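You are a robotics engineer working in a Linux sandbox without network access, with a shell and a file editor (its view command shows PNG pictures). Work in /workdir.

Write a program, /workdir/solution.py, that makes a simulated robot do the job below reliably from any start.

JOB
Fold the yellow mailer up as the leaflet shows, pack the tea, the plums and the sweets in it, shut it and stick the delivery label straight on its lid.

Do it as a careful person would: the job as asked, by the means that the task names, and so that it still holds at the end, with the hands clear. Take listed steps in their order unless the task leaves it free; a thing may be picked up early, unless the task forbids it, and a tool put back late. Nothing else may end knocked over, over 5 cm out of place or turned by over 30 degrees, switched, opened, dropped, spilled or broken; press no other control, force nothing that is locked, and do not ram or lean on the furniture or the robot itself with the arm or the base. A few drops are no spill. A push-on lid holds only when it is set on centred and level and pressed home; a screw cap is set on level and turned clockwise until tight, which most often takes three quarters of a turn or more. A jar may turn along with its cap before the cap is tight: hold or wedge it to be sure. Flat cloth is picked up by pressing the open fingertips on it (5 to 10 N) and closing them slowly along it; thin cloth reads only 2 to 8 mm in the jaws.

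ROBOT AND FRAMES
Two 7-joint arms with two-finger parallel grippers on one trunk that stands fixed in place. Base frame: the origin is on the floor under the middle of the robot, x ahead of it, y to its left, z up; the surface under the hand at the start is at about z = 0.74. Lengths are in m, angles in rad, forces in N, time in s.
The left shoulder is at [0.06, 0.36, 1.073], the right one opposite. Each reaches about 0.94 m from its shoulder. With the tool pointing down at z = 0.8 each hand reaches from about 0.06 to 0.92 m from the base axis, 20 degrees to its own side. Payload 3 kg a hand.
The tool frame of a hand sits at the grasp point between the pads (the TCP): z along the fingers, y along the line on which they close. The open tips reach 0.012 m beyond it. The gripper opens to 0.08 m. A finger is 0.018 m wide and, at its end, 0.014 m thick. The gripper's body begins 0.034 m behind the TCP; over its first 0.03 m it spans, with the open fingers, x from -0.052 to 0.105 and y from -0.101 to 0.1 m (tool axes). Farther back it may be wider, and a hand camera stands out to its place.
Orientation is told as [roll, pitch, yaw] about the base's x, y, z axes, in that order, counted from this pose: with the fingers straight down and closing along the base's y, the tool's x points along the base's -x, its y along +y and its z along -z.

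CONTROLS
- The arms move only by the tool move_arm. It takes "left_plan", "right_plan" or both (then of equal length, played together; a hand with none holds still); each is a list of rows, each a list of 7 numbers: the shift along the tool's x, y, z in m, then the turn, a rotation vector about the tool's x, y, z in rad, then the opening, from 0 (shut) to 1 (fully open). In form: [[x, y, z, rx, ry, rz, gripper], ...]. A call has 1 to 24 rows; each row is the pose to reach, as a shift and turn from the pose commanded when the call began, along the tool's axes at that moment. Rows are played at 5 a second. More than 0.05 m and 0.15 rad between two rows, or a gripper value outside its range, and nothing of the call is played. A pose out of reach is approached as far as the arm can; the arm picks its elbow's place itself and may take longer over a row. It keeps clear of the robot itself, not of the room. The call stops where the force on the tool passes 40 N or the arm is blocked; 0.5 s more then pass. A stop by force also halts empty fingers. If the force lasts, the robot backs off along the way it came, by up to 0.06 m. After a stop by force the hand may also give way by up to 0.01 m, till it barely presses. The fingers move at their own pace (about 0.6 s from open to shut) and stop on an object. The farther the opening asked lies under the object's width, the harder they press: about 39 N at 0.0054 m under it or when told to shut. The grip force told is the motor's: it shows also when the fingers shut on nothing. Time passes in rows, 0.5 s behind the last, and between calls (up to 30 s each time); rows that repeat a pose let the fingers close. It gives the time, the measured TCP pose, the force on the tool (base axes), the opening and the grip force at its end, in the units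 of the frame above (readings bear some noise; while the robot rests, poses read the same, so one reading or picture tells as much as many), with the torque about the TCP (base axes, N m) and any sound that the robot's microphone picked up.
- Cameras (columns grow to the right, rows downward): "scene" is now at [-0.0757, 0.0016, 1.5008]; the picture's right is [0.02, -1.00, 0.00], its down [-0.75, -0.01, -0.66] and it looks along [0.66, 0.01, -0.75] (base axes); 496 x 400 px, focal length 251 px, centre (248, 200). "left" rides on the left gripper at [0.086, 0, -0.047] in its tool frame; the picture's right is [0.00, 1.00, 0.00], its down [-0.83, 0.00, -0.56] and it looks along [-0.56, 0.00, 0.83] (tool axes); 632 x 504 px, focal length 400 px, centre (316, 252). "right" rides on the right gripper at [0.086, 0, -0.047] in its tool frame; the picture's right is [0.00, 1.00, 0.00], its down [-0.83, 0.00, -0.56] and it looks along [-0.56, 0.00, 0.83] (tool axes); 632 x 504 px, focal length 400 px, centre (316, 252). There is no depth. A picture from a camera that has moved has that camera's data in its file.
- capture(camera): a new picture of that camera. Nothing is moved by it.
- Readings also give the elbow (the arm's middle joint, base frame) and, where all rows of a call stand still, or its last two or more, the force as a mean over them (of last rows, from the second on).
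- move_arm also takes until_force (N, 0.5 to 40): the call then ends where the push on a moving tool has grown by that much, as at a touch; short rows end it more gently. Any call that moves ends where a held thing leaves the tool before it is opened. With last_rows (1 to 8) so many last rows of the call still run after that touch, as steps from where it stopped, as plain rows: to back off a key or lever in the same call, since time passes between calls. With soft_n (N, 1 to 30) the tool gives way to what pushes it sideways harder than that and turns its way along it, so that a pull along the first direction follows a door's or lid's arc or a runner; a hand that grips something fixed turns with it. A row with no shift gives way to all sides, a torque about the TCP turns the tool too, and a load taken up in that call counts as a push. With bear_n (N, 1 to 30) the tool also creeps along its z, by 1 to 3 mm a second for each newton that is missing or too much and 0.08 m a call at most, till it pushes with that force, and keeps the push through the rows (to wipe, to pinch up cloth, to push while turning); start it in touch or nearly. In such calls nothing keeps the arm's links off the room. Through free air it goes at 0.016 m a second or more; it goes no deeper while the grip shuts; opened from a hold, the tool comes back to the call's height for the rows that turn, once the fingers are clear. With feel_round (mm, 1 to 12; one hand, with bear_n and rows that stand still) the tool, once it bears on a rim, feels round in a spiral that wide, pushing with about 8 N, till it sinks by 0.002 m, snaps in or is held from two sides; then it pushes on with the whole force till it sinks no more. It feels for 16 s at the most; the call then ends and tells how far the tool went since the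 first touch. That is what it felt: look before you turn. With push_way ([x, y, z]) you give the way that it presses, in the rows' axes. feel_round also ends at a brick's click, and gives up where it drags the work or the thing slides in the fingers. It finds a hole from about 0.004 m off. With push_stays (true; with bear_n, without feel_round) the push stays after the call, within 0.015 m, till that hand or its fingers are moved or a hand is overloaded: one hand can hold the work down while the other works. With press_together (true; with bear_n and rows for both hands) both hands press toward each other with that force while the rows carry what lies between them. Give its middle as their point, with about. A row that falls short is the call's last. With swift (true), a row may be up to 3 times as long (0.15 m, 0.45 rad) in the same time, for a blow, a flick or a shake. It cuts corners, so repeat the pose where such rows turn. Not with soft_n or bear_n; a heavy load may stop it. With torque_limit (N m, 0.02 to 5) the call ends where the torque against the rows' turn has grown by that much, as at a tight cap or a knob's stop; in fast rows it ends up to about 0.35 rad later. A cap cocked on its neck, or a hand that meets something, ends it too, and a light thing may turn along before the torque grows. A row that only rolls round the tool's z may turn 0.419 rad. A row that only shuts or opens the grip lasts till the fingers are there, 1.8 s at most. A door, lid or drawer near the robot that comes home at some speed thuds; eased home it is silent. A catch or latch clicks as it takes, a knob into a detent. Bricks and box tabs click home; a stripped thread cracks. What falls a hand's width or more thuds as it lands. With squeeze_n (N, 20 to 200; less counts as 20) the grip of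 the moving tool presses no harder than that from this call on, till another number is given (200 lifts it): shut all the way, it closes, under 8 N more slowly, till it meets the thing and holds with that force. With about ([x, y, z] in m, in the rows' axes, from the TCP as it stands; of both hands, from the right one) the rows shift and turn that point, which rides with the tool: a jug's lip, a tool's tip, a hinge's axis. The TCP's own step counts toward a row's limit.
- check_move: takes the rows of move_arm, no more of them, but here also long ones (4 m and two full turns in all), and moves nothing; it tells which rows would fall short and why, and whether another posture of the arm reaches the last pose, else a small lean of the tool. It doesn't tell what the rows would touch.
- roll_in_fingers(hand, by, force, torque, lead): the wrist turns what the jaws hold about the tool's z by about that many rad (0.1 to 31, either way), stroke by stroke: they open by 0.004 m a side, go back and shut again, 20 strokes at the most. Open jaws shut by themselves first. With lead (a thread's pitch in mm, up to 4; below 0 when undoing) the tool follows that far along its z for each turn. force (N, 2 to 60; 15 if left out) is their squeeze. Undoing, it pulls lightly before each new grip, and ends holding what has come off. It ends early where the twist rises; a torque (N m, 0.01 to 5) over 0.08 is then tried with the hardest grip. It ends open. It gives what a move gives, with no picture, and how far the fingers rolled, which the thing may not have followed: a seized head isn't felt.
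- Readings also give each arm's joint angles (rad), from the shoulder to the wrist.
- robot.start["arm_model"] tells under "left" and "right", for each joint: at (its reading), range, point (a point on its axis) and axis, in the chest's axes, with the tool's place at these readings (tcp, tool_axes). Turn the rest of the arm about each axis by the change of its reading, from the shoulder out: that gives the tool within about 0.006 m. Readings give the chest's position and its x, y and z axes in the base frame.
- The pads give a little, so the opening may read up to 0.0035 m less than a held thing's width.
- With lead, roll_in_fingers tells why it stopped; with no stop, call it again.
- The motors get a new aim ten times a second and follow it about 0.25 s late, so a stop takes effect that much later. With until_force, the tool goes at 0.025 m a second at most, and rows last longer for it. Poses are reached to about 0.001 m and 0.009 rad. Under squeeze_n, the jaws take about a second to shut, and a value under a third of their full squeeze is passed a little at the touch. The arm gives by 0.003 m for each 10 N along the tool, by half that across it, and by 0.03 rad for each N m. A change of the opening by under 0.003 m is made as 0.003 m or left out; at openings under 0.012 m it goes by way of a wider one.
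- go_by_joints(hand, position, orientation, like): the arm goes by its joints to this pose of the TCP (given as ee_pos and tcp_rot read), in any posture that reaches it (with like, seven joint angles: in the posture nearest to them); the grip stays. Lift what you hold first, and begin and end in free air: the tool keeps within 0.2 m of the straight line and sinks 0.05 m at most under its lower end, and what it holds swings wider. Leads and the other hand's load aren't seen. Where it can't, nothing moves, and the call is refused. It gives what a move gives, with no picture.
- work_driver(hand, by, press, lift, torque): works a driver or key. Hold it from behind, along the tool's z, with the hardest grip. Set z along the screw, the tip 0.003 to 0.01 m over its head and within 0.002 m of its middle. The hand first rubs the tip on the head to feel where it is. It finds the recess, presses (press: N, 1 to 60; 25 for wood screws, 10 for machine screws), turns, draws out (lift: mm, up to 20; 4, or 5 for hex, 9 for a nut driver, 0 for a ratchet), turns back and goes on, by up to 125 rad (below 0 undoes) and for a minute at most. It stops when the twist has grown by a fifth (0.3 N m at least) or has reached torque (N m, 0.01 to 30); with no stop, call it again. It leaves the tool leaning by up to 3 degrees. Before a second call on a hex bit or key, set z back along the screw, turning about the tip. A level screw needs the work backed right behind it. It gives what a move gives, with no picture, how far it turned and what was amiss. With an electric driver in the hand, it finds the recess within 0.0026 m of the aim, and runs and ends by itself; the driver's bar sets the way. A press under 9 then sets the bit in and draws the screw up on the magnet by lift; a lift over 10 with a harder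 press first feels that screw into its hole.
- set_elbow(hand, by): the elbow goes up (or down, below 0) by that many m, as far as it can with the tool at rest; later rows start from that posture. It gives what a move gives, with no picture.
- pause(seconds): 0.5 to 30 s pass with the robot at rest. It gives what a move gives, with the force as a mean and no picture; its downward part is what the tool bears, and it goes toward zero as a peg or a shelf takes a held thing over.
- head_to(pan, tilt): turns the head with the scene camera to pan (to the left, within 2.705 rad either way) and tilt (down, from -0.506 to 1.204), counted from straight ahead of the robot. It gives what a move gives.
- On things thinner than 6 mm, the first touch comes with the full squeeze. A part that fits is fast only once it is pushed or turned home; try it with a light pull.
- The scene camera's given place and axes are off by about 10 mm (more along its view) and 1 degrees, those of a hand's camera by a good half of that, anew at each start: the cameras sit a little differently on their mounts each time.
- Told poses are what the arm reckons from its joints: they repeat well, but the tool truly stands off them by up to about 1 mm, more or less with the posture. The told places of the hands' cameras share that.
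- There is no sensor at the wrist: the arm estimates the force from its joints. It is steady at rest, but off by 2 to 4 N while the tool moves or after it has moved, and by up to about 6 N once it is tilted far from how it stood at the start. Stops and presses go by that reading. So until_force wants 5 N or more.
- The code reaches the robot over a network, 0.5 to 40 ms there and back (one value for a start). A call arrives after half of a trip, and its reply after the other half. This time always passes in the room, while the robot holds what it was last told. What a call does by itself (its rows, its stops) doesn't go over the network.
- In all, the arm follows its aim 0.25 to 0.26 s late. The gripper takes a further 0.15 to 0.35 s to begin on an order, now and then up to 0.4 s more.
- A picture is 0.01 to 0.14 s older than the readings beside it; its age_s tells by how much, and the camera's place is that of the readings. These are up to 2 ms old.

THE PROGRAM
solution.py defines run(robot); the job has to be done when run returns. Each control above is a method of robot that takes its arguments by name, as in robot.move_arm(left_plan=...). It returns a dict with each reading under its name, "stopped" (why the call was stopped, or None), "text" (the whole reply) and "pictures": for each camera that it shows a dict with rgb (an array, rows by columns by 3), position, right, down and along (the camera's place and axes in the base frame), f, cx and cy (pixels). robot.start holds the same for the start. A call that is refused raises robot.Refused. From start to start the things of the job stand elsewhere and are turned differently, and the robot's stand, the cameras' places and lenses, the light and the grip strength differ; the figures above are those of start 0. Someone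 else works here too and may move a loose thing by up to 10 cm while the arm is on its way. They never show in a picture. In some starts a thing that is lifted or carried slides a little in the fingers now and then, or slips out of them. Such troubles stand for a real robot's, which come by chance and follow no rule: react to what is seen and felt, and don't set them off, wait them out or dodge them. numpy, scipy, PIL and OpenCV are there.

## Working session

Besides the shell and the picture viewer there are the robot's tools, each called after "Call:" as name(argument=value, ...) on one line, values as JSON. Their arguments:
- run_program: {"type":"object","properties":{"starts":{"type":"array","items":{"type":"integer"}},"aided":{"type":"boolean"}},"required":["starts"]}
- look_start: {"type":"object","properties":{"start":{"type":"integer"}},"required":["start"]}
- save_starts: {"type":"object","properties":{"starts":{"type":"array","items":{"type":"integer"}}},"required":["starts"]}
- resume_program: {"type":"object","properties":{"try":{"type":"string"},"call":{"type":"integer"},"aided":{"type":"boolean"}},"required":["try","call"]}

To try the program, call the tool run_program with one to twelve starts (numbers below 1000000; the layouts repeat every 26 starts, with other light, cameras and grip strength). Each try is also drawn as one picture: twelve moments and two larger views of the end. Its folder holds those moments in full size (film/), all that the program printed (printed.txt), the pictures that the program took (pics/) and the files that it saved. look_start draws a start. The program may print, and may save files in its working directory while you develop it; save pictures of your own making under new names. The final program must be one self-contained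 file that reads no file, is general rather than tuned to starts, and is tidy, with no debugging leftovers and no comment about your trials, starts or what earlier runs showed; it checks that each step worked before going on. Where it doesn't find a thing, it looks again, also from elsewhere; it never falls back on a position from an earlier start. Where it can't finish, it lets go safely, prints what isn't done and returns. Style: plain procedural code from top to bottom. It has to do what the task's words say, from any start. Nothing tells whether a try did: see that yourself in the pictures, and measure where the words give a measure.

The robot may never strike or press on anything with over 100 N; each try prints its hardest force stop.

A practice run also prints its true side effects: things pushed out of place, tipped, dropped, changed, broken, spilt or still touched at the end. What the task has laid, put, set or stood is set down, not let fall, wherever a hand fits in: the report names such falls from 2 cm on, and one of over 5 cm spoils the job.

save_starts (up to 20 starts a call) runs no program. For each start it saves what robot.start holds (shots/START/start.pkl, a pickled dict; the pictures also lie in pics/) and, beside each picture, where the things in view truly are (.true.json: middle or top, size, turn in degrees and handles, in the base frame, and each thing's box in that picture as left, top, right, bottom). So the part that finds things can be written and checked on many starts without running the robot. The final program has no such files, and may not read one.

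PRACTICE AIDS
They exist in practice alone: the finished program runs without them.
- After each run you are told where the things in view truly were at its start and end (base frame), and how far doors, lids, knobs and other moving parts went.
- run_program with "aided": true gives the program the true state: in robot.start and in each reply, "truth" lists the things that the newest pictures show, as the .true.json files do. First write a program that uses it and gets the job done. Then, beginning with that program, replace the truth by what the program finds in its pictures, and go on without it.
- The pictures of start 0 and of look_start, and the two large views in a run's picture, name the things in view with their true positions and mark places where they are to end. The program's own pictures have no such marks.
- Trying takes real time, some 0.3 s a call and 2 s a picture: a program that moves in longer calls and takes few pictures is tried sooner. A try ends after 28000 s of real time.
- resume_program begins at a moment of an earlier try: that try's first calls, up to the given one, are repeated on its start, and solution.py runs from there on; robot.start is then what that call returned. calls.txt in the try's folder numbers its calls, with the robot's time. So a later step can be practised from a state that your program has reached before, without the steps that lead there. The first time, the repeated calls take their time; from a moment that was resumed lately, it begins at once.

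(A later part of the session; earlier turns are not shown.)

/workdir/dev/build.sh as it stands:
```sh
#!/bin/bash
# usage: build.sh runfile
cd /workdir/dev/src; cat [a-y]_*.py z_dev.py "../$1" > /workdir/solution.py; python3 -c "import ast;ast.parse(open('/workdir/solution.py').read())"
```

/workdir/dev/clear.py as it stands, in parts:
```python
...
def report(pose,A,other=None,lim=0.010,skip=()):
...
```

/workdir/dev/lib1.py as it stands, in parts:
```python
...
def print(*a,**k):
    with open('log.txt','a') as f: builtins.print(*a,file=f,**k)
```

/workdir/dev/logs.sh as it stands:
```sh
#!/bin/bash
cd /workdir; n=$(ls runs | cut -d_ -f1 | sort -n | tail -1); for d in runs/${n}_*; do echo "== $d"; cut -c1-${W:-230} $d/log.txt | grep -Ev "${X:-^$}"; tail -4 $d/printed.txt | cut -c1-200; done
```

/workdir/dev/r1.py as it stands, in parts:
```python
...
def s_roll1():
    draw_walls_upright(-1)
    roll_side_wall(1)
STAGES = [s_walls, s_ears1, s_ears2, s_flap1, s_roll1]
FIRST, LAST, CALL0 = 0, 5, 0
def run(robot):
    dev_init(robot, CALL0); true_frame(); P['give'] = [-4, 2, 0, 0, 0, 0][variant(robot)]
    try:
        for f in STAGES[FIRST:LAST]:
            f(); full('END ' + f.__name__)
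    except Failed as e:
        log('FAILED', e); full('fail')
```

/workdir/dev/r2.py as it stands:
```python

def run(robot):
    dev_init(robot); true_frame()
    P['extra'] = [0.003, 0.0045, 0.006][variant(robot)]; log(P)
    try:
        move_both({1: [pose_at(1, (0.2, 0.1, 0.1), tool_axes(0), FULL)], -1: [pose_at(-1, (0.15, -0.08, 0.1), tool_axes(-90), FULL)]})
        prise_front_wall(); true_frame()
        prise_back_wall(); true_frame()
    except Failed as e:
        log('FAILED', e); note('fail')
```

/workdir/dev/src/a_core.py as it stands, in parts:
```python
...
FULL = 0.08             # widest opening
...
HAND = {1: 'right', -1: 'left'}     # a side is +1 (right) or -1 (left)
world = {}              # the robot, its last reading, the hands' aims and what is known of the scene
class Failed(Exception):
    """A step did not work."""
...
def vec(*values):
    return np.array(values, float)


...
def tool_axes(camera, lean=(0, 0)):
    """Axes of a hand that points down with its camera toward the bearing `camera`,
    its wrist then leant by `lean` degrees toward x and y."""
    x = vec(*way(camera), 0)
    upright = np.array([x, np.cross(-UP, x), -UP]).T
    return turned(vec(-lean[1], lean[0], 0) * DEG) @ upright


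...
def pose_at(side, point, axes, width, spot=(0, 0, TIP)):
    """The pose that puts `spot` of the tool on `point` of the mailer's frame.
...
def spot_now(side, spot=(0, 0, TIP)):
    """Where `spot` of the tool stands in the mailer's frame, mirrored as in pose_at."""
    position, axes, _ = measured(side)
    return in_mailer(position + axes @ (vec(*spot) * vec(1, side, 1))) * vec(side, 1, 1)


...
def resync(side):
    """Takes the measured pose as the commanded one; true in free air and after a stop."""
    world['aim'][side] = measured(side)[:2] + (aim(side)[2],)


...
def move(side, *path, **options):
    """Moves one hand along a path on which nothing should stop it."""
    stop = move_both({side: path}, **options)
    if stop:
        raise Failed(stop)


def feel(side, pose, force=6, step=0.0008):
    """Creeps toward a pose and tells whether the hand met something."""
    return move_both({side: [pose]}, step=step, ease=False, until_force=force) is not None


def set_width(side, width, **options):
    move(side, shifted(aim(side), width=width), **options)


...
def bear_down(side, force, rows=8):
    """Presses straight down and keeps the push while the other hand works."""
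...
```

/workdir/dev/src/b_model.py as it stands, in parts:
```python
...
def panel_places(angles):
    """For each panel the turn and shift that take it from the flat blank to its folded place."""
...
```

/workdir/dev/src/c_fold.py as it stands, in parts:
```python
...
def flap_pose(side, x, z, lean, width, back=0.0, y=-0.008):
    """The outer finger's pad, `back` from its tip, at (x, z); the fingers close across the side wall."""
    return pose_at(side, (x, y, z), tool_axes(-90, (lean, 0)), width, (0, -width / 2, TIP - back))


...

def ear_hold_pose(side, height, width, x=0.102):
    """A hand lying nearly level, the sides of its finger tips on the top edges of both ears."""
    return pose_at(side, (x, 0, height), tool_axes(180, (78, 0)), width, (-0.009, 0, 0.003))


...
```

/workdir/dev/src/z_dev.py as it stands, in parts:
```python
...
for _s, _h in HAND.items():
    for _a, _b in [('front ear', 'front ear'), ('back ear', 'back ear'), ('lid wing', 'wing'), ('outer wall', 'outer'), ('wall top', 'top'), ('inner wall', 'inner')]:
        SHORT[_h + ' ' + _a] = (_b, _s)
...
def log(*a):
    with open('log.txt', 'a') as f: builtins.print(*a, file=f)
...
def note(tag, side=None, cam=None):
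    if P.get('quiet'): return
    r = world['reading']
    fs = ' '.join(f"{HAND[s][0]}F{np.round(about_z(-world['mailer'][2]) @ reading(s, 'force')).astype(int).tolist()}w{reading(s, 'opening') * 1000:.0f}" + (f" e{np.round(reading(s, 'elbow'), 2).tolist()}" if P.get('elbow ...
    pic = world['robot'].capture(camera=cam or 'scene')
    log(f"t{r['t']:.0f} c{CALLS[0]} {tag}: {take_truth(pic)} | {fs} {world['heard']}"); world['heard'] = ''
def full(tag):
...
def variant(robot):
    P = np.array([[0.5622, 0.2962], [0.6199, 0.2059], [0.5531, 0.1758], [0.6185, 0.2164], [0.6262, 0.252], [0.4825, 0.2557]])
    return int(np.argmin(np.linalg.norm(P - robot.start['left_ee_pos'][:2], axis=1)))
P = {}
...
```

```bash
cd /workdir
ls runs/050_start7/pics | tail -12; cat dev/mont.py; cat > /tmp/c3.py <<'E'
exec(open('/workdir/dev/clear.py').read())
A={'back':85,'front':92,('outer',1):42,('top',1):4,('inner',1):31}
for s in (1,-1): A['back ear',s]=82; A['front ear',s]=82
pl=panel_places(A)
for n,q in [(('outer',1),(0.159,0,0.0015)),(('top',1),(0.166,0,0.0015)),(('inner',1),(0.2275,0,0.0015))]: print(n,pl[n][0]@vec(*q)+pl[n][1])
B=ear_hold_pose(-1,0.053,0.032)
for p in [flap_pose(1, 0.19, 0.10, 40, 0.06, 0.008), flap_pose(1, 0.165, 0.045, 40, 0.06, 0.008)]:
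    print(report(p,A,B,0.01))
E
python3 /tmp/c3.py
```

```text
197_scene.json
197_scene.png
199_scene.json
199_scene.png
201_scene.json
201_scene.png
203_left.json
203_left.png
204_right.json
204_right.png
205_scene.json
205_scene.png
import sys,glob,os
from PIL import Image, ImageOps, ImageDraw
# usage: mont.py rundir cols scale [idx list / slice]
d=sys.argv[1]; cols=int(sys.argv[2]); sc=float(sys.argv[3])
if not os.path.isdir(d): d=sorted(glob.glob(f'/workdir/runs/{int(d):03d}_*'))[0]
fs=[f for f in sorted(glob.glob(d+'/pics/*.png'),key=lambda f:int(os.path.basename(f).split('_')[0])) if not os.path.basename(f).startswith('000_')]
print(len(fs),'pics')
if len(sys.argv)>4:
    sel=[]
    for a in sys.argv[4:]:
        if ':' in a: sel+=fs[slice(*[int(x) if x else None for x in a.split(':')])]
        else: sel.append(fs[int(a)])
    fs=sel
if not fs: sys.exit()
w,h=int(632*sc),int(504*sc)
W=Image.new('RGB',(w*cols,h*((len(fs)+cols-1)//cols)))
for i,f in enumerate(fs):
    im=Image.open(f).convert('RGB')
    if 'scene' not in f: im=im.rotate(180)
    im=im.point(lambda v:int(255*(v/255)**0.7)).resize((w,h),Image.LANCZOS)
    ImageDraw.Draw(im).text((3,3),os.path.basename(f)[:-4],fill=(255,0,0))
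    W.paste(im,((i%cols)*w,(i//cols)*h))
W.save('/workdir/m1.png')
('outer', 1) [0.1433 0.     0.0423]
('top', 1) [0.1482 0.     0.0474]
('inner', 1) [0.162  0.     0.1073]

body/Rinn -1; block/Rinn 2
```

```bash
cd /workdir && python3 dev/mont.py runs/050_start7 3 0.8 -8 -7 -5 -4 -3 -2 -1; grep -n "corner\|def \|t0" dev/r2.py | head -40
```

```text
53 pics
2:def run(robot):
```

View /workdir/m1.png

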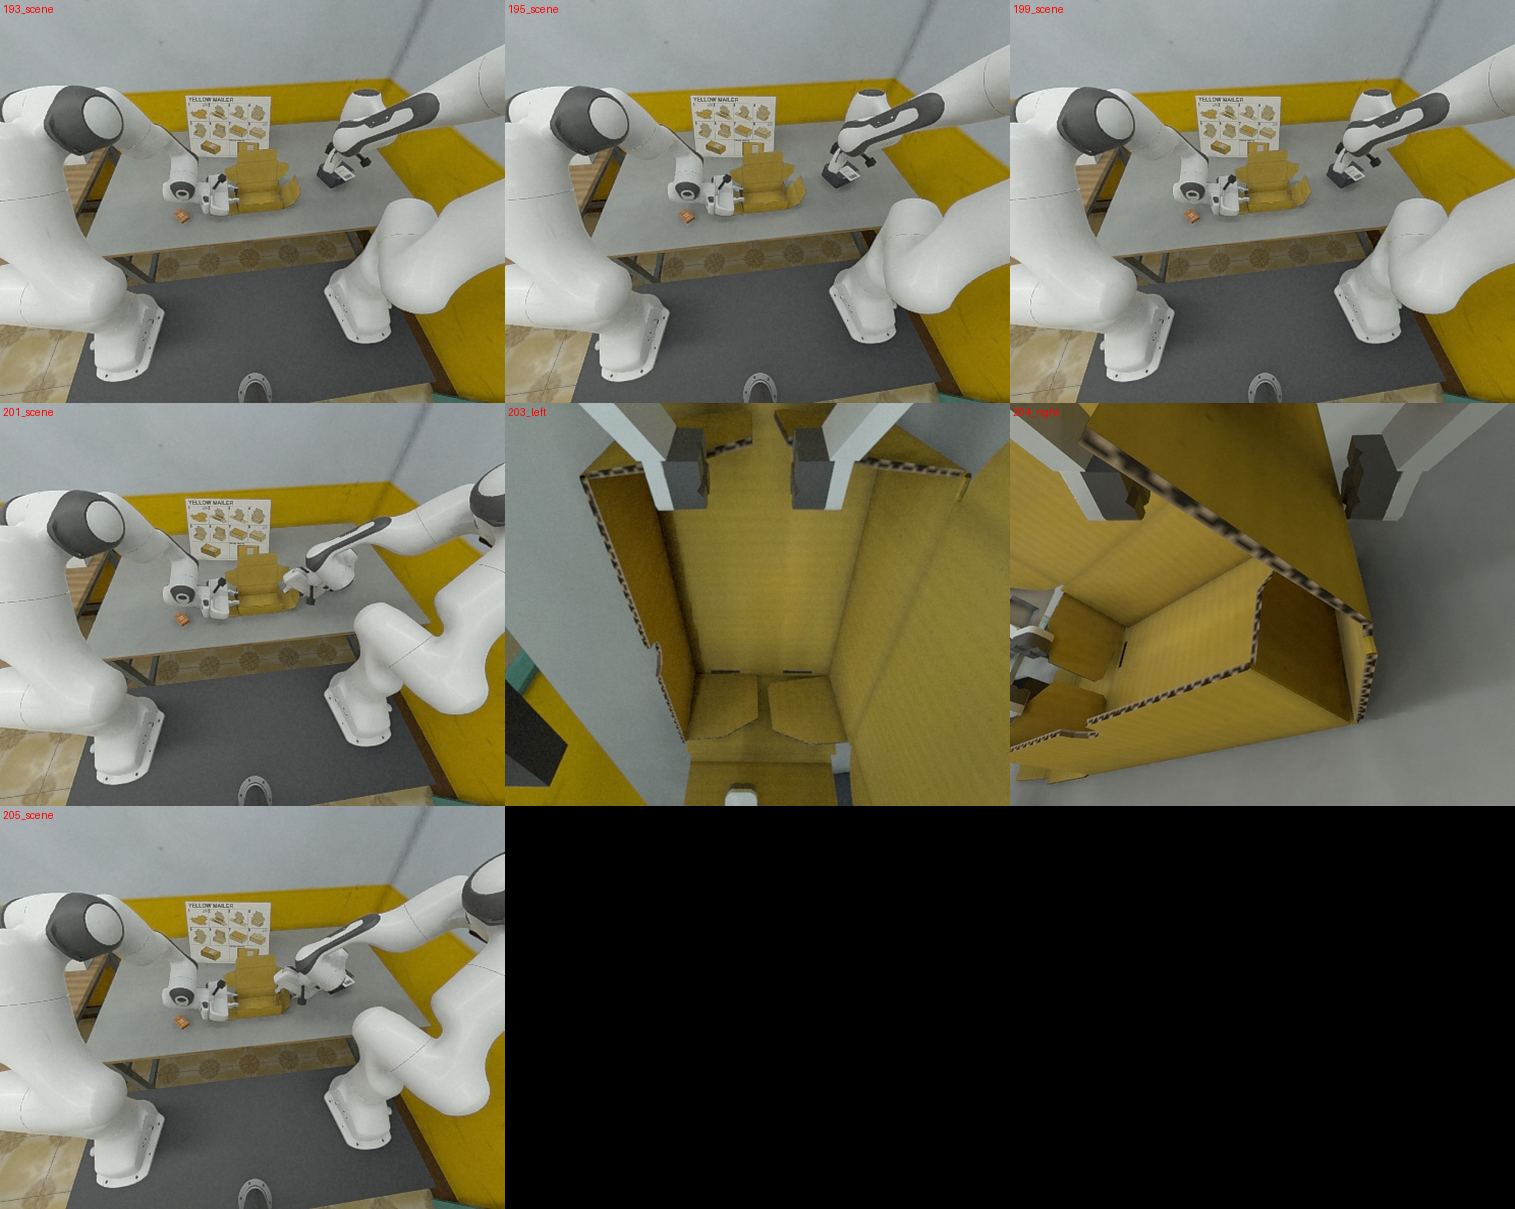

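```bash
cd /workdir && ls runs/020_start7 runs/024_start7; cat runs/020_start7/log.txt | cut -c1-220 | tail -32; echo; cat runs/024_start7/log.txt | cut -c1-220 | tail -22
```

```text
runs/020_start7:
calls.txt
film
film.png
log.txt
pics
printed.txt
solution.py

runs/024_start7:
calls.txt
film
film.png
log.txt
pics
printed.txt
solution.py
t276.8 up r cmd [ 0.488  -0.1486  0.8238] meas [ 0.4899 -0.1512  0.824 ] F [3.2, -7.3, -0.8] op 0.0612  []
    [] 3.1
  snap right up M[0.489, -0.068, 0.742] y-90.0 t0; right wall top=25.8; right inner wall=70.2; right outer wall=90.4; front wall=89.4; right front ear=90.3; left outer wall=0.9
t279.1 t20 r cmd [ 0.488  -0.1522  0.8108] meas [ 0.4889 -0.1522  0.8116] F [2.0, -2.5, 0.1] op 0.0406  []
    [] 1.4
  snap right t20 M[0.489, -0.068, 0.742] y-90.0 t0; right wall top=25.8; right inner wall=70.2; right outer wall=90.4; right front ear=90.8; front wall=89.4; left outer wall=0.8; left back ear=1.2
t280.6 t0 r cmd [ 0.488 -0.151  0.802] meas [ 0.4885 -0.1506  0.8021] F [1.0, 0.0, 1.8] op 0.0398  []
    [] 0.3
  snap right t0 M[0.489, -0.069, 0.742] y-90.0 t0; right inner wall=89.7; right wall top=32.0; right outer wall=88.1; right front ear=89.4; front wall=89.3; left outer wall=0.8
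t281.7 z39 r cmd [ 0.488 -0.154  0.791] meas [ 0.4881 -0.1531  0.7916] F [1.6, 0.6, 0.3] op 0.0343  []
    [] 0.1
  snap right z39 M[0.489, -0.069, 0.741] y-90.0 t0; right inner wall=102.1; right wall top=36.1; right outer wall=88.3; right front ear=89.4; front wall=89.3; left outer wall=0.8
t282.9 z30 r cmd [ 0.488  -0.1585  0.782 ] meas [ 0.4887 -0.1577  0.7825] F [-0.4, 1.6, 1.7] op 0.0246  []
    [] 1.0
  snap right z30 M[0.489, -0.069, 0.742] y-90.0 t0; right inner wall=115.6; right outer wall=88.8; right wall top=40.8; right front ear=89.4; front wall=89.3; left outer wall=0.8
t284.4 z24 r cmd [ 0.488 -0.165  0.776] meas [ 0.4884 -0.1631  0.778 ] F [0.8, 2.3, 3.2] op 0.0121  []
    [] 1.8
  snap right z24 M[0.489, -0.07, 0.741] y-90.0 t0; right inner wall=124.6; right outer wall=90.5; right wall top=49.9; right front ear=90.1; front wall=89.3; left outer wall=0.8
t286.1 sq r cmd [ 0.488 -0.166  0.776] meas [ 0.4882 -0.165   0.7765] F [1.3, 3.5, 2.4] op 0.009  []
    [] 21.8
  snap right sq M[0.489, -0.07, 0.741] y-90.0 t0; right inner wall=122.6; right outer wall=90.5; right wall top=56.8; right front ear=89.9; front wall=89.3; left outer wall=0.8
t288.8 press r cmd [ 0.488 -0.166  0.766] meas [ 0.4884 -0.165   0.7756] F [-6.3, -2.7, 24.5] op 0.009  []
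    [] 21.7
  snap right press M[0.489, -0.07, 0.741] y-90.0 t0; right inner wall=120.2; right outer wall=90.4; right wall top=59.4; right front ear=89.9; front wall=89.4; left outer wall=0.8
t290.9 rel r cmd [ 0.488 -0.164  0.842] meas [ 0.4883 -0.1641  0.842 ] F [0.2, -0.3, -3.4] op 0.0199  []
    [] 0.0
  snap right rel M[0.489, -0.071, 0.742] y-90.0 t0; right inner wall=72.2; front wall=89.2; right wall top=31.4; right front ear=86.0; right outer wall=50.6; left outer wall=0.8

    [] 1.3
  snap right open M[0.489, -0.07, 0.741] y-90.0 t0; right outer wall=90.5; right inner wall=124.8; right wall top=49.0; right front ear=90.2; front wall=89.3; left outer wall=0.8
t287.8 palm r cmd [ 0.488 -0.166  0.769] meas [ 0.4889 -0.1667  0.7734] F [-1.7, 3.2, 8.9] op 0.0183  []
    [] 0.7
  snap right palm M[0.489, -0.07, 0.741] y-90.0 t0; right outer wall=90.4; right inner wall=122.8; right wall top=51.9; right front ear=90.0; front wall=89.3; left outer wall=0.8
t290.3 out r cmd [ 0.488 -0.175  0.769] meas [ 0.4886 -0.1717  0.7729] F [-3.7, 10.3, 8.6] op 0.0191  []
    [] 2.2
  snap right out M[0.489, -0.072, 0.741] y-90.0 t0; right outer wall=90.5; right inner wall=122.5; right wall top=56.2; right front ear=89.9; front wall=89.2; left outer wall=0.8
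t292.1 down r cmd [ 0.488 -0.175  0.764] meas [ 0.4887 -0.1718  0.7718] F [-4.0, 10.9, 16.4] op 0.0183  []
    [] 1.1
  snap right down M[0.489, -0.072, 0.741] y-90.0 t0; right outer wall=89.9; right inner wall=110.1; right wall top=69.8; right front ear=89.5; front wall=89.1; left outer wall=0.8
t293.8 down r cmd [ 0.488 -0.175  0.759] meas [ 0.4888 -0.1718  0.7706] F [-6.8, 11.1, 24.3] op 0.0179  [('heard', 'click, click')]
    ['heard: click, click'] 0.2
  snap right down M[0.489, -0.072, 0.742] y-90.0 t0; right outer wall=89.6; right inner wall=97.2; right wall top=83.0; right front ear=89.5; front wall=89.0; left outer wall=0.8
sition: [-0.0005, 0.0001, 1.0731]
chest axes: [[1.0, 0.0, 0.0006], [0.0, 1.0, -0.0002], [-0.0006, 0.0002, 1.0]]
head pan, tilt: [-0.103, 0.911]
heard: click, click
stops so far: 1, the hardest at 64 N
t296.1 rel r cmd [ 0.488 -0.165  0.842] meas [ 0.488  -0.1671  0.8421] F [0.3, 0.4, -3.3] op 0.0179  []
    [] 0.1
  snap right rel M[0.488, -0.071, 0.742] y-90.0 t0; right wall top=82.8; front wall=89.2; right inner wall=96.5; right outer wall=89.6; right front ear=89.5; left outer wall=0.8
```

```bash
cd /workdir && sed -n '/^def run/,$p' runs/020_start7/solution.py; head -20 runs/020_start7/log.txt | cut -c1-230; ls runs | head -60 | tr '\n' ' '
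```

```text
def run(robot):
    init(robot)
    frame((0.488,-0.071),-90*D)
    S['g']={'left':0,'right':0.4}
    rel('left',[0,0,-0.003])
    play({'right':[side_pose(0.13,0.11,10,0.06),side_pose(0.165,0.085,40,0.06,a=0.008),side_pose(0.155,0.045,40,0.06,a=0.008)]},step=0.03)
    play({'right':[side_pose(0.098+0.063*np.cos(f*D)+0.0015,0.0015+0.063*np.sin(f*D),40,0.06,a=0.012) for f in (45,55,65,75,83,89)]},step=0.008); st('up')
    play({'right':[side_pose(0.1,0.064,40,0.045,a=0.012)]*3+[side_pose(0.1,0.064,20,0.04,a=0.012)]},step=0.005,rstep=0.07); st('t20')
    play({'right':[side_pose(0.1,0.064,0,0.04,a=0.014)]},step=0.005,rstep=0.07); st('t0')
    play({'right':[side_pose(0.1,0.039,0,0.034)]},step=0.004); st('z39')
    play({'right':[side_pose(0.1,0.030,0,0.025)]},step=0.004); st('z30')
    play({'right':[side_pose(0.1,0.026,0,0.018),side_pose(0.1,0.024,0,0.012)]},step=0.002); st('z24')
    play({'right':[side_pose(0.1,0.024,0,0.01,g=0)]*6},squeeze_n=30); st('sq')
    play({'right':[side_pose(0.1,0.014,0,0.01,g=0)]},step=0.001); st('press')
    play({'right':[side_pose(0.103,0.02,0,0.02)]*4+[side_pose(0.103,0.09,0,0.02)]},step=0.02); st('rel')
t276.8 up r cmd [ 0.488  -0.1486  0.8238] meas [ 0.4899 -0.1512  0.824 ] F [3.2, -7.3, -0.8] op 0.0612  []
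    [] 3.1
  snap right up M[0.489, -0.068, 0.742] y-90.0 t0; right wall top=25.8; right inner wall=70.2; right outer wall=90.4; front wall=89.4; right front ear=90.3; left outer wall=0.9
t279.1 t20 r cmd [ 0.488  -0.1522  0.8108] meas [ 0.4889 -0.1522  0.8116] F [2.0, -2.5, 0.1] op 0.0406  []
    [] 1.4
  snap right t20 M[0.489, -0.068, 0.742] y-90.0 t0; right wall top=25.8; right inner wall=70.2; right outer wall=90.4; right front ear=90.8; front wall=89.4; left outer wall=0.8; left back ear=1.2
t280.6 t0 r cmd [ 0.488 -0.151  0.802] meas [ 0.4885 -0.1506  0.8021] F [1.0, 0.0, 1.8] op 0.0398  []
    [] 0.3
  snap right t0 M[0.489, -0.069, 0.742] y-90.0 t0; right inner wall=89.7; right wall top=32.0; right outer wall=88.1; right front ear=89.4; front wall=89.3; left outer wall=0.8
t281.7 z39 r cmd [ 0.488 -0.154  0.791] meas [ 0.4881 -0.1531  0.7916] F [1.6, 0.6, 0.3] op 0.0343  []
    [] 0.1
  snap right z39 M[0.489, -0.069, 0.741] y-90.0 t0; right inner wall=102.1; right wall top=36.1; right outer wall=88.3; right front ear=89.4; front wall=89.3; left outer wall=0.8
t282.9 z30 r cmd [ 0.488  -0.1585  0.782 ] meas [ 0.4887 -0.1577  0.7825] F [-0.4, 1.6, 1.7] op 0.0246  []
    [] 1.0
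  snap right z30 M[0.489, -0.069, 0.742] y-90.0 t0; right inner wall=115.6; right outer wall=88.8; right wall top=40.8; right front ear=89.4; front wall=89.3; left outer wall=0.8
t284.4 z24 r cmd [ 0.488 -0.165  0.776] meas [ 0.4884 -0.1631  0.778 ] F [0.8, 2.3, 3.2] op 0.0121  []
    [] 1.8
  snap right z24 M[0.489, -0.07, 0.741] y-90.0 t0; right inner wall=124.6; right outer wall=90.5; right wall top=49.9; right front ear=90.1; front wall=89.3; left outer wall=0.8
t286.1 sq r cmd [ 0.488 -0.166  0.776] meas [ 0.4882 -0.165   0.7765] F [1.3, 3.5, 2.4] op 0.009  []
    [] 21.8
003_start6 004_start7 005_start7 006_start7 007_start7 008_start7 009_start7 009_start9 010_start7 011_start7 012_start7 013_start7 014_start7 015_start7 016_start7 017_start7 018_start7 019_start7 020_start7 021_start7 022_start7 023_start7 024_start7 025_start7 026_start7 027_start33 027_start59 027_start7 028_start2 028_start7 029_start2 029_start22 030_start7 031_start7 032_start7 033_start7 034_start7 035_start2 035_start22 036_start7 037_start13 037_start7 039_start111 039_start137 039_start33 039_start59 039_start7 039_start85 040_start111 040_start137 040_start33 040_start59 040_start7 040_start85 041_start13 041_start7 042_start33 042_start59 042_start7 043_start13 
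```

```bash
cd /workdir && python3 - <<'E'
s=open('dev/src/c_fold.py').read()
a=s.index("def ear_hold_pose"); 
s=s[:a]+'''def ear_hold_pose(side, height, width, x=0.102, y=0.0):
    """A hand lying nearly level, the sides of its finger tips on the top edges of both ears."""
    return pose_at(side, (x, y, height), tool_axes(180, (78, 0)), width, (-0.009, 0, 0.003))


def draw_walls_upright(side):
    """Bears on the two ears of one side and shuts the fingers, which draws the front and back walls upright."""
    move(side, pose_at(side, (0.22, -0.03, 0.13), tool_axes(-90, (40, 0)), FULL), ear_hold_pose(side, 0.10, FULL, 0.2),
         ear_hold_pose(side, 0.075, FULL, 0.15))
    resync(side)
    move(side, ear_hold_pose(side, 0.074, FULL, y=0.003), step=0.015)
    note('B hover', side)
    if not feel(side, ear_hold_pose(side, 0.052, FULL, y=0.003), force=6, step=0.001):
        raise Failed('the ears were not felt')
    top = spot_now(side, (-0.009, 0, 0.003))[2]
    log('ear top', round(top, 4))
    note('B touch', side)
    for width, sink, y in [(FULL, 0.005, 0.003), (0.07, 0.006, 0.002), (0.06, 0.007, 0.001), (0.05, 0.009, 0), (0.04, 0.012, -0.001), (0.032, 0.015, -0.002)]:
        pose = ear_hold_pose(side, top - sink, width, y=y)
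        move(side, pose, pose)
        note('B %d' % (width * 1000), side)
    bear_down(side, 22)
    note('B hold', side)


def roll_side_wall(side):
    """The inner finger carries the inner wall round and down while the outer finger holds the outer wall upright;
    the palm then presses the tabs into their slots."""
    move(side, flap_pose(side, 0.235, 0.13, 30, 0.04), flap_pose(side, 0.228, 0.068, 30, 0.04))
    resync(side)
    note('corner', side)
    move(side, flap_pose(side, 0.212, 0.068, 30, 0.04), flap_pose(side, 0.165, 0.081, 30, 0.04), flap_pose(side, 0.120, 0.080, 30, 0.04), step=0.008)
    note('outer up', side)
    move(side, flap_pose(side, 0.105, 0.066, 30, 0.04), flap_pose(side, 0.1, 0.055, 20, 0.04), step=0.005, turn=0.07)
    note('level', side)
    move(side, flap_pose(side, 0.1, 0.05, 0, 0.04), step=0.005, turn=0.07)
    note('t0', side)
    move(side, flap_pose(side, 0.1, 0.039, 0, 0.034), flap_pose(side, 0.1, 0.030, 0, 0.025), step=0.004)
    note('z30', side)
    move(side, flap_pose(side, 0.102, 0.026, 0, 0.018), flap_pose(side, 0.105, 0.024, 0, 0.018),
         flap_pose(side, 0.105, 0.018, 0, 0.018), step=0.0015)
    note('palm', side)
    move(side, flap_pose(side, 0.114, 0.018, 0, 0.018), step=0.001)
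    note('out', side)
    move(side, flap_pose(side, 0.114, 0.007, 0, 0.018), step=0.001)
    note('down', side)
    move(side, flap_pose(side, 0.104, 0.02, 0, 0.018), flap_pose(side, 0.104, 0.03, 0, 0.024), flap_pose(side, 0.107, 0.09, 0, 0.024), step=0.01)
    note('rolled', side)
'''
open('dev/src/c_fold.py','w').write(s)
s=open('dev/r1.py').read()
s=s.replace("FIRST, LAST, CALL0 = 0, 5, 0","FIRST, LAST, CALL0 = 4, 5, 159").replace("; P['give'] = [-4, 2, 0, 0, 0, 0][variant(robot)]","")
open('dev/r1.py','w').write(s)
E
dev/build.sh r1.py; sed -n 155,162p runs/050_start7/calls.txt | cut -c1-150
```

```text
155 287.4 s move_arm
156 289.4 s go_by_joints
157 289.4 s capture
158 289.4 s capture
159 289.4 s capture
160 294.7 s move_arm
161 296.4 s move_arm
162 296.4 s capture
```

Call:
resume_program(try="050_start7", call=159, aided=true)

```text
start 7: the program ran to its end; ended at 332 s after 43 calls; force stops 0; side effects: order box left front ear is still touched; order box left back ear is still touched; picture: runs/051_start7/film.png
truly, at the start (base frame, m): yellow mailer middle [0.483, -0.07, 0.741], turned -92.0 degrees; tea middle [0.6, 0.191, 0.752], turned 150.0 degrees; yellow mailer inside top [0.487, -0.07, 0.743], turned -92.0 degrees; plums middle [0.604, 0.305, 0.751], turned 93.0 degrees; sweets middle [0.434, 0.243, 0.749], turned 127.0 degrees; delivery label middle [0.54, -0.504, 0.815], turned -68.0 degrees; yellow mailer right lid wing middle [0.654, -0.186, 0.741], turned to 0.0 degrees (shut 90.0, open 0.0); yellow mailer right back ear middle [0.565, -0.193, 0.741], turned to 0.0 degrees (shut 90.0, open 0.0); yellow mailer lid middle [0.657, -0.076, 0.741], turned to -0.0 degrees (shut 90.0, open 0.0); yellow mailer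 back wall middle [0.571, -0.073, 0.741], turned to -0.0 degrees (shut 90.0, open 0.0); yellow mailer right outer wall middle [0.478, -0.199, 0.741], turned to -0.0 degrees (shut 90.0, open 0.0); yellow mailer tuck flap middle [0.74, -0.08, 0.741], turned to -0.0 degrees (shut 90.0, open 0.0); yellow mailer right inner wall middle [0.475, -0.266, 0.741], turned to 0.0 degrees (shut 90.0, open 0.0); yellow mailer left inner wall middle [0.491, 0.126, 0.741], turned to 0.0 degrees (shut 90.0, open 0.0); yellow mailer left lid wing middle [0.662, 0.033, 0.741], turned to 0.0 degrees (shut 90.0, open 0.0); yellow mailer left wall top middle [0.489, 0.093, 0.741], turned to 0.0 degrees (shut 90.0, open 0.0)
truly, at the end (base frame, m): yellow mailer middle [0.479, -0.103, 0.742], turned -90.0 degrees; yellow mailer inside top [0.483, -0.103, 0.743], turned -90.0 degrees; sweets middle [0.434, 0.243, 0.749], turned 127.0 degrees; delivery label middle [0.54, -0.504, 0.815], turned -68.0 degrees; yellow mailer right wall top middle [0.479, -0.198, 0.804], turned to 65.3 degrees (shut 90.0, open 0.0); yellow mailer left front ear middle [0.448, -0.004, 0.77], turned to 82.8 degrees (shut 90.0, open 0.0); yellow mailer left back ear middle [0.511, -0.003, 0.77], turned to 80.6 degrees (shut 90.0, open 0.0); yellow mailer right inner wall middle [0.479, -0.184, 0.778], turned to 94.0 degrees (shut 90.0, open 0.0); yellow mailer right lid wing middle [0.534, -0.212, 0.859], turned to 0.1 degrees (shut 90.0, open 0.0); yellow mailer left outer wall middle [0.479, 0.026, 0.742], turned to 0.3 degrees (shut 90.0, open 0.0); yellow mailer right outer wall middle [0.479, -0.201, 0.772], turned to 89.5 degrees (shut 90.0, open 0.0); yellow mailer right front ear middle [0.448, -0.198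, 0.77], turned to 89.5 degrees (shut 90.0, open 0.0); yellow mailer left lid wing middle [0.534, 0.007, 0.859], turned to 1.4 degrees (shut 90.0, open 0.0); yellow mailer lid middle [0.534, -0.102, 0.859], turned to -0.4 degrees (shut 90.0, open 0.0); yellow mailer front wall middle [0.422, -0.103, 0.772], turned to 91.5 degrees (shut 90.0, open 0.0); yellow mailer back wall middle [0.536, -0.103, 0.772], turned to 91.4 degrees (shut 90.0, open 0.0)
truly, parts that move: yellow mailer right lid wing turns from 90 (shut) to 0 (open) degrees: 0 at the start, 0 to 0.1 on the way, 0.1 at the end; yellow mailer right back ear turns from 90 (shut) to 0 (open) degrees: 0 at the start, 0 to 160.7 on the way, 89.5 at the end; yellow mailer lid turns from 90 (shut) to 0 (open) degrees: -0 at the start, -1.5 to 8.6 on the way, -0.4 at the end; yellow mailer back wall turns from 90 (shut) to 0 (open) degrees: -0 at the start, -0 to 91.4 on the way, 91.4 at the end; yellow mailer right outer wall turns from 90 (shut) to 0 (open) degrees: -0 at the start, -0.2 to 89.5 on the way, 89.5 at the end; yellow mailer tuck flap turns from 90 (shut) to 0 (open) degrees: -0 at the start, -0 to -0 on the way, -0 at the end; yellow mailer right inner wall turns from 90 (shut) to 0 (open) degrees: 0 at the start, -0.1 to 139 on the way, 94 at the end; yellow mailer left inner wall turns from 90 (shut) to 0 (open) degrees: 0 at the start, 0 to 0.3 on the way, 0.3 at the end
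```

```bash
cd /workdir && W=230 dev/logs.sh
```

```text
== runs/051_start7
t296 c163 B hover: M[0.479, -0.1, 0.741]y-90t0 Lbe=81 back=63 front=72 Rinn=31 | lF[-2, 1, -1]w80 rF[0, 0, -2]w30 
ear top 0.0651
t299 c165 B touch: M[0.479, -0.1, 0.741]y-90t0 Lbe=80 back=63 front=72 Rinn=31 | lF[-2, 0, -1]w80 rF[-1, 0, -1]w30 
t300 c167 B 80: M[0.479, -0.1, 0.741]y-90t0 Lbe=82 back=62 front=73 Rinn=31 | lF[-2, -1, 12]w80 rF[-1, 1, -1]w30 
t301 c169 B 70: M[0.479, -0.1, 0.741]y-90t0 Lbe=81 back=67 front=78 Rinn=31 | lF[-3, -1, 12]w69 rF[-1, 1, -1]w30 
t302 c171 B 60: M[0.479, -0.1, 0.741]y-90t0 Lbe=81 back=72 front=81 Rinn=31 | lF[-4, 0, 12]w60 rF[-1, 0, -1]w30 
t303 c173 B 50: M[0.479, -0.1, 0.741]y-90t0 Lbe=82 back=78 front=85 Rinn=31 | lF[-2, -1, 12]w49 rF[-1, 1, -1]w30 
t304 c175 B 40: M[0.479, -0.1, 0.741]y-90t0 Lbe=81 front=89 back=84 Rinn=31 | lF[-3, -1, 14]w39 rF[-1, 1, -1]w30 
t305 c177 B 32: M[0.479, -0.1, 0.741]y-90t0 Lbe=81 front=92 back=90 Rinn=31 | lF[-3, -2, 18]w30 rF[-1, 1, -1]w30 
t307 c179 B hold: M[0.479, -0.1, 0.741]y-90t0 Lbe=81 front=92 back=90 Rinn=31 | lF[-4, -2, 21]w30 rF[-1, 1, -1]w30 
t310 c181 corner: M[0.479, -0.1, 0.741]y-90t0 Lbe=81 Rinn=31 Rout=40 front=92 back=90 | lF[-4, -2, 21]w30 rF[-1, 1, 0]w40 
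t313 c183 outer up: M[0.479, -0.1, 0.741]y-90t0 Rinn=40 Lbe=82 Rbe=89 front=92 back=90 | lF[-3, -2, 21]w30 rF[1, 2, 1]w40 
t315 c185 level: M[0.479, -0.1, 0.741]y-90t0 Rinn=79 Lbe=82 Rbe=90 front=92 back=90 | lF[-2, -2, 20]w30 rF[-1, 2, 2]w40 
t317 c187 t0: M[0.479, -0.1, 0.741]y-90t0 Rinn=104 Lbe=82 Rbe=90 front=92 back=90 | lF[-1, -2, 21]w30 rF[-2, 1, 1]w40 
   STOP 188 stopped in row 6 (right hand): the held thing left the tool; the commanded pose is now the measured one
t319 c190 z30: M[0.479, -0.1, 0.741]y-90t0 Rinn=139 Rbe=90 Lbe=82 front=92 back=91 | lF[-2, -2, 22]w30 rF[-1, -2, 2]w25 
   STOP 191 stopped in row 12 (right hand): the held thing left the tool; the commanded pose is now the measured one
t324 c193 palm: M[0.479, -0.1, 0.741]y-90t0 Rbe=90 Lbe=82 front=92 back=91 | lF[-1, -2, 21]w30 rF[-9, -2, 11]w19 
t326 c195 out: M[0.479, -0.102, 0.741]y-90t0 Rbe=90 Lbe=81 front=92 back=91 | lF[1, -1, 22]w31 rF[-17, 0, 9]w20 
t329 c197 down: M[0.479, -0.103, 0.741]y-90t0 Rbe=90 Lbe=81 front=91 back=91 | lF[1, -1, 21]w30 rF[-11, -6, 37]w18 
t332 c199 rolled: M[0.479, -0.103, 0.742]y-90t0 Lbe=81 Rinn=94 Rbe=90 front=92 | lF[-1, -2, 22]w30 rF[0, 0, -3]w24 
t332 c202 END s_roll1: M[0.479, -0.103, 0.742]y-90t0 Rinn=94 Rout=90 Rbe=90 Lbe=81 back=91 front=92 Rtop=65 Lfe=83 Rfe=90 
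```

```bash
cd /workdir && python3 - <<'E'
s=open('dev/src/z_dev.py').read()
s=s.replace("""    pic = world['robot'].capture(camera=cam or 'scene')
""","""    pic = world['robot'].capture(camera=cam or (HAND[side] if side and P.get('handcam') else 'scene'))
    if side and P.get('handcam'): fs += f" tip{np.round(spot_now(side) * 1000, 1).tolist()}"
""")
open('dev/src/z_dev.py','w').write(s)
s=open('dev/r1.py').read()
s=s.replace("    draw_walls_upright(-1)\n","    P['quiet'] = 1; draw_walls_upright(-1); P['quiet'] = 0; P['handcam'] = 1\n")
open('dev/r1.py','w').write(s)
E
dev/build.sh r1.py
```

```text
(no output)
```

Call:
resume_program(try="050_start7", call=159, aided=true)

```text
start 7: the program ran to its end; ended at 332 s after 34 calls; force stops 0; side effects: order box left front ear is still touched; order box left back ear is still touched; picture: runs/052_start7/film.png
truly, at the start (base frame, m): yellow mailer middle [0.483, -0.07, 0.741], turned -92.0 degrees; tea middle [0.6, 0.191, 0.752], turned 150.0 degrees; yellow mailer inside top [0.487, -0.07, 0.743], turned -92.0 degrees; plums middle [0.604, 0.305, 0.751], turned 93.0 degrees; sweets middle [0.434, 0.243, 0.749], turned 127.0 degrees; delivery label middle [0.54, -0.504, 0.815], turned -68.0 degrees; yellow mailer right lid wing middle [0.654, -0.186, 0.741], turned to 0.0 degrees (shut 90.0, open 0.0); yellow mailer right back ear middle [0.565, -0.193, 0.741], turned to 0.0 degrees (shut 90.0, open 0.0); yellow mailer lid middle [0.657, -0.076, 0.741], turned to -0.0 degrees (shut 90.0, open 0.0); yellow mailer back wall middle [0.571, -0.073, 0.741], turned to -0.0 degrees (shut 90.0, open 0.0); yellow mailer right outer wall middle [0.478, -0.199, 0.741], turned to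 -0.0 degrees (shut 90.0, open 0.0); yellow mailer tuck flap middle [0.74, -0.08, 0.741], turned to -0.0 degrees (shut 90.0, open 0.0); yellow mailer right inner wall middle [0.475, -0.266, 0.741], turned to 0.0 degrees (shut 90.0, open 0.0); yellow mailer left inner wall middle [0.491, 0.126, 0.741], turned to 0.0 degrees (shut 90.0, open 0.0); yellow mailer left lid wing middle [0.662, 0.033, 0.741], turned to 0.0 degrees (shut 90.0, open 0.0); yellow mailer left wall top middle [0.489, 0.093, 0.741], turned to 0.0 degrees (shut 90.0, open 0.0)
truly, at the end (base frame, m): yellow mailer middle [0.478, -0.103, 0.742], turned -90.0 degrees; yellow mailer inside top [0.482, -0.103, 0.743], turned -90.0 degrees; sweets middle [0.434, 0.243, 0.749], turned 127.0 degrees; delivery label middle [0.54, -0.504, 0.815], turned -68.0 degrees; yellow mailer right wall top middle [0.478, -0.202, 0.805], turned to 45.3 degrees (shut 90.0, open 0.0); yellow mailer left front ear middle [0.447, -0.004, 0.77], turned to 81.7 degrees (shut 90.0, open 0.0); yellow mailer left back ear middle [0.51, -0.003, 0.77], turned to 79.4 degrees (shut 90.0, open 0.0); yellow mailer right inner wall middle [0.478, -0.178, 0.786], turned to 93.3 degrees (shut 90.0, open 0.0); yellow mailer right lid wing middle [0.534, -0.212, 0.859], turned to -1.5 degrees (shut 90.0, open 0.0); yellow mailer left outer wall middle [0.479, 0.026, 0.742], turned to 0.4 degrees (shut 90.0, open 0.0); yellow mailer right outer wall middle [0.478, -0.203, 0.772], turned to 87.2 degrees (shut 90.0, open 0.0); yellow mailer right front ear middle [0.447, -0.198, 0.77], turned to 89.4 degrees (shut 90.0, open 0.0); yellow mailer left lid wing middle [0.533, 0.007, 0.859], turned to 1.4 degrees (shut 90.0, open 0.0);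 yellow mailer lid middle [0.533, -0.103, 0.858], turned to -0.4 degrees (shut 90.0, open 0.0); yellow mailer front wall middle [0.422, -0.103, 0.772], turned to 91.6 degrees (shut 90.0, open 0.0); yellow mailer back wall middle [0.535, -0.103, 0.772], turned to 91.4 degrees (shut 90.0, open 0.0)
truly, parts that move: yellow mailer right lid wing turns from 90 (shut) to 0 (open) degrees: 0 at the start, -1.5 to 0.1 on the way, -1.5 at the end; yellow mailer right back ear turns from 90 (shut) to 0 (open) degrees: 0 at the start, 0 to 90.3 on the way, 89.4 at the end; yellow mailer lid turns from 90 (shut) to 0 (open) degrees: -0 at the start, -0.4 to 0.1 on the way, -0.4 at the end; yellow mailer back wall turns from 90 (shut) to 0 (open) degrees: -0 at the start, -0 to 91.4 on the way, 91.4 at the end; yellow mailer right outer wall turns from 90 (shut) to 0 (open) degrees: -0 at the start, -0 to 90.6 on the way, 87.2 at the end; yellow mailer tuck flap turns from 90 (shut) to 0 (open) degrees: -0 at the start, -0 to -0 on the way, -0 at the end; yellow mailer right inner wall turns from 90 (shut) to 0 (open) degrees: 0 at the start, 0 to 139.1 on the way, 93.3 at the end; yellow mailer left inner wall turns from 90 (shut) to 0 (open) degrees: 0 at the start, 0 to 0.3 on the way, 0.3 at the end
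```

```bash
cd /workdir && W=230 dev/logs.sh; python3 dev/mont.py $(ls -d runs/052*) 3 0.8 -10:-3
```

```text
== runs/052_start7
ear top 0.065
t309 c172 corner: M[0.479, -0.1, 0.741]y-90t0 Lfe=83 Lbe=81 Rinn=31 Rtop=4 Rout=38 front=92 | lF[-2, 1, 21]w30 rF[0, 1, 1]w40 tip[209.9, -8.0, 78.3] 
t313 c174 outer up: M[0.479, -0.1, 0.741]y-90t0 Rinn=41 Rtop=8 Lfe=83 Lbe=81 Rout=83 Rfe=89 Rbe=89 | lF[-2, 1, 22]w30 rF[1, 1, -1]w40 tip[103.2, -8.0, 90.8] 
t315 c176 level: M[0.479, -0.1, 0.741]y-90t0 Rtop=15 Rinn=78 Rout=89 Lfe=84 Lbe=82 Rfe=90 Rbe=90 | lF[-1, 1, 21]w30 rF[-1, 2, 2]w40 tip[82.2, -7.2, 62.3] 
t317 c178 t0: M[0.479, -0.1, 0.741]y-90t0 Rinn=105 Rtop=15 Rout=90 Rfe=90 Lfe=84 Lbe=82 Rbe=90 | lF[-3, 0, 22]w30 rF[0, 2, 1]w40 tip[80.8, -7.6, 50.5] 
   STOP 179 stopped in row 6 (right hand): the held thing left the tool; the commanded pose is now the measured one
t320 c181 z30: M[0.479, -0.1, 0.741]y-90t0 Rinn=139 Rout=90 Rtop=13 Rfe=90 Rbe=90 Lfe=84 Lbe=82 | lF[-3, -1, 24]w30 rF[-1, 2, 0]w25 tip[87.2, -7.7, 30.8] 
   STOP 182 stopped in row 9 (right hand): the held thing left the tool; the commanded pose is now the measured one
t324 c184 palm: M[0.478, -0.1, 0.741]y-90t0 Rout=90 Rinn=128 Rfe=90 Rtop=43 Rbe=90 Lfe=85 Lbe=82 | lF[-1, 0, 22]w30 rF[-6, -4, 12]w18 tip[93.8, -7.9, 22.2] 
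t327 c186 out: M[0.478, -0.103, 0.741]y-90t0 Rout=91 Rinn=126 Rfe=90 Rtop=49 Rbe=90 Lfe=83 Lbe=80 | lF[0, 0, 21]w31 rF[-15, 1, 7]w19 tip[100.0, -8.1, 21.8] 
t329 c188 down: M[0.478, -0.103, 0.741]y-90t0 Rout=90 Rinn=107 Rfe=90 Rtop=70 Rbe=90 Lfe=82 Lbe=80 | lF[0, 0, 21]w31 rF[-13, -4, 34]w18 tip[99.4, -8.1, 20.0] 
t332 c190 rolled: M[0.478, -0.103, 0.742]y-90t0 Rtop=45 Lfe=82 Lbe=79 Rinn=93 Rout=87 Rfe=89 Rbe=89 | lF[-1, 0, 22]w30 rF[1, 0, -4]w24 tip[96.2, -7.9, 89.5] 
t332 c193 END s_roll1: M[0.478, -0.103, 0.742]y-90t0 Rinn=93 Rtop=45 Rout=87 Rbe=89 Rfe=89 Lfe=82 Lbe=79 front=92 back=91 
14 pics
```

View /workdir/m1.png

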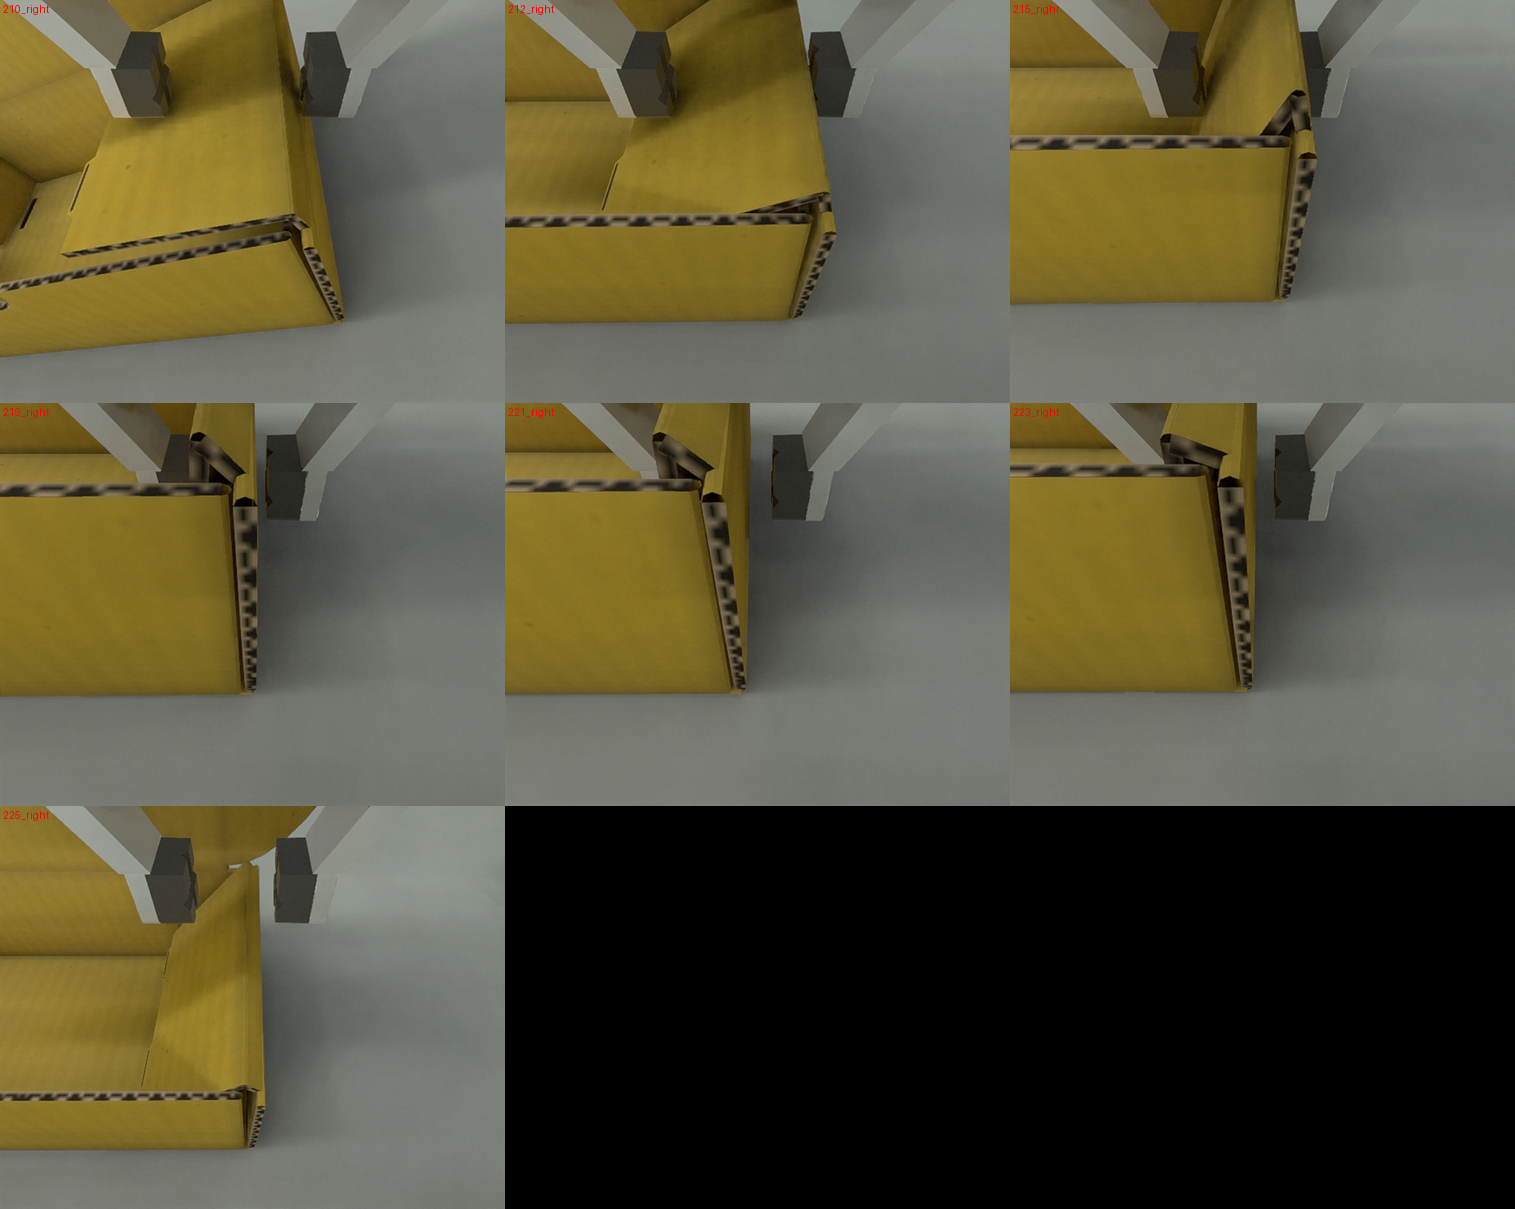

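```bash
cd /workdir && python3 - <<'E'
s=open('dev/src/c_fold.py').read()
a=s.index("    move(side, flap_pose(side, 0.102, 0.026, 0, 0.018), flap_pose(side, 0.105, 0.024")
s=s[:a]+'''    move(side, flap_pose(side, 0.102, 0.026, 0, 0.018), step=0.002)
    seat_tabs(side)


def seat_tabs(side):
    """Pinches the double wall flat, keeps the inner pad against it and presses the ridge with the palm till the tabs click."""
    def straddle(x, z, width):
        return pose_at(side, (x, -0.008, z), tool_axes(-90), width)

    for attempt in range(4):
        move(side, straddle(0.0945, 0.016, 0.018), step=0.002)
        note('palm', side)
        set_width(side, 0, squeeze_n=60)
        note('pinch', side)
        move(side, straddle(0.102, 0.021, 0), step=0.002)
        set_width(side, 0.014)
        note('out', side)
        move(side, straddle(0.102, 0.009, 0.014), step=0.001)
        clicked = 'click' in world['heard']
        note('down', side)
        if clicked:
            break
    move(side, straddle(0.0945, 0.022, 0.024), straddle(0.0945, 0.03, 0.024), straddle(0.0945, 0.09, 0.024), step=0.01)
    note('rolled', side)
'''
open('dev/src/c_fold.py','w').write(s)
s=open('dev/r1.py').read()
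s=s.replace("FIRST, LAST, CALL0 = 4, 5, 159","def s_try():\n    P['handcam'] = 1; move(1, flap_pose(1, 0.102, 0.026, 0, 0.018), step=0.002); seat_tabs(1)\nSTAGES = [s_try]\nFIRST, LAST, CALL0 = 0, 1, 181")
open('dev/r1.py','w').write(s)
E
dev/build.sh r1.py
```

```text
(no output)
```

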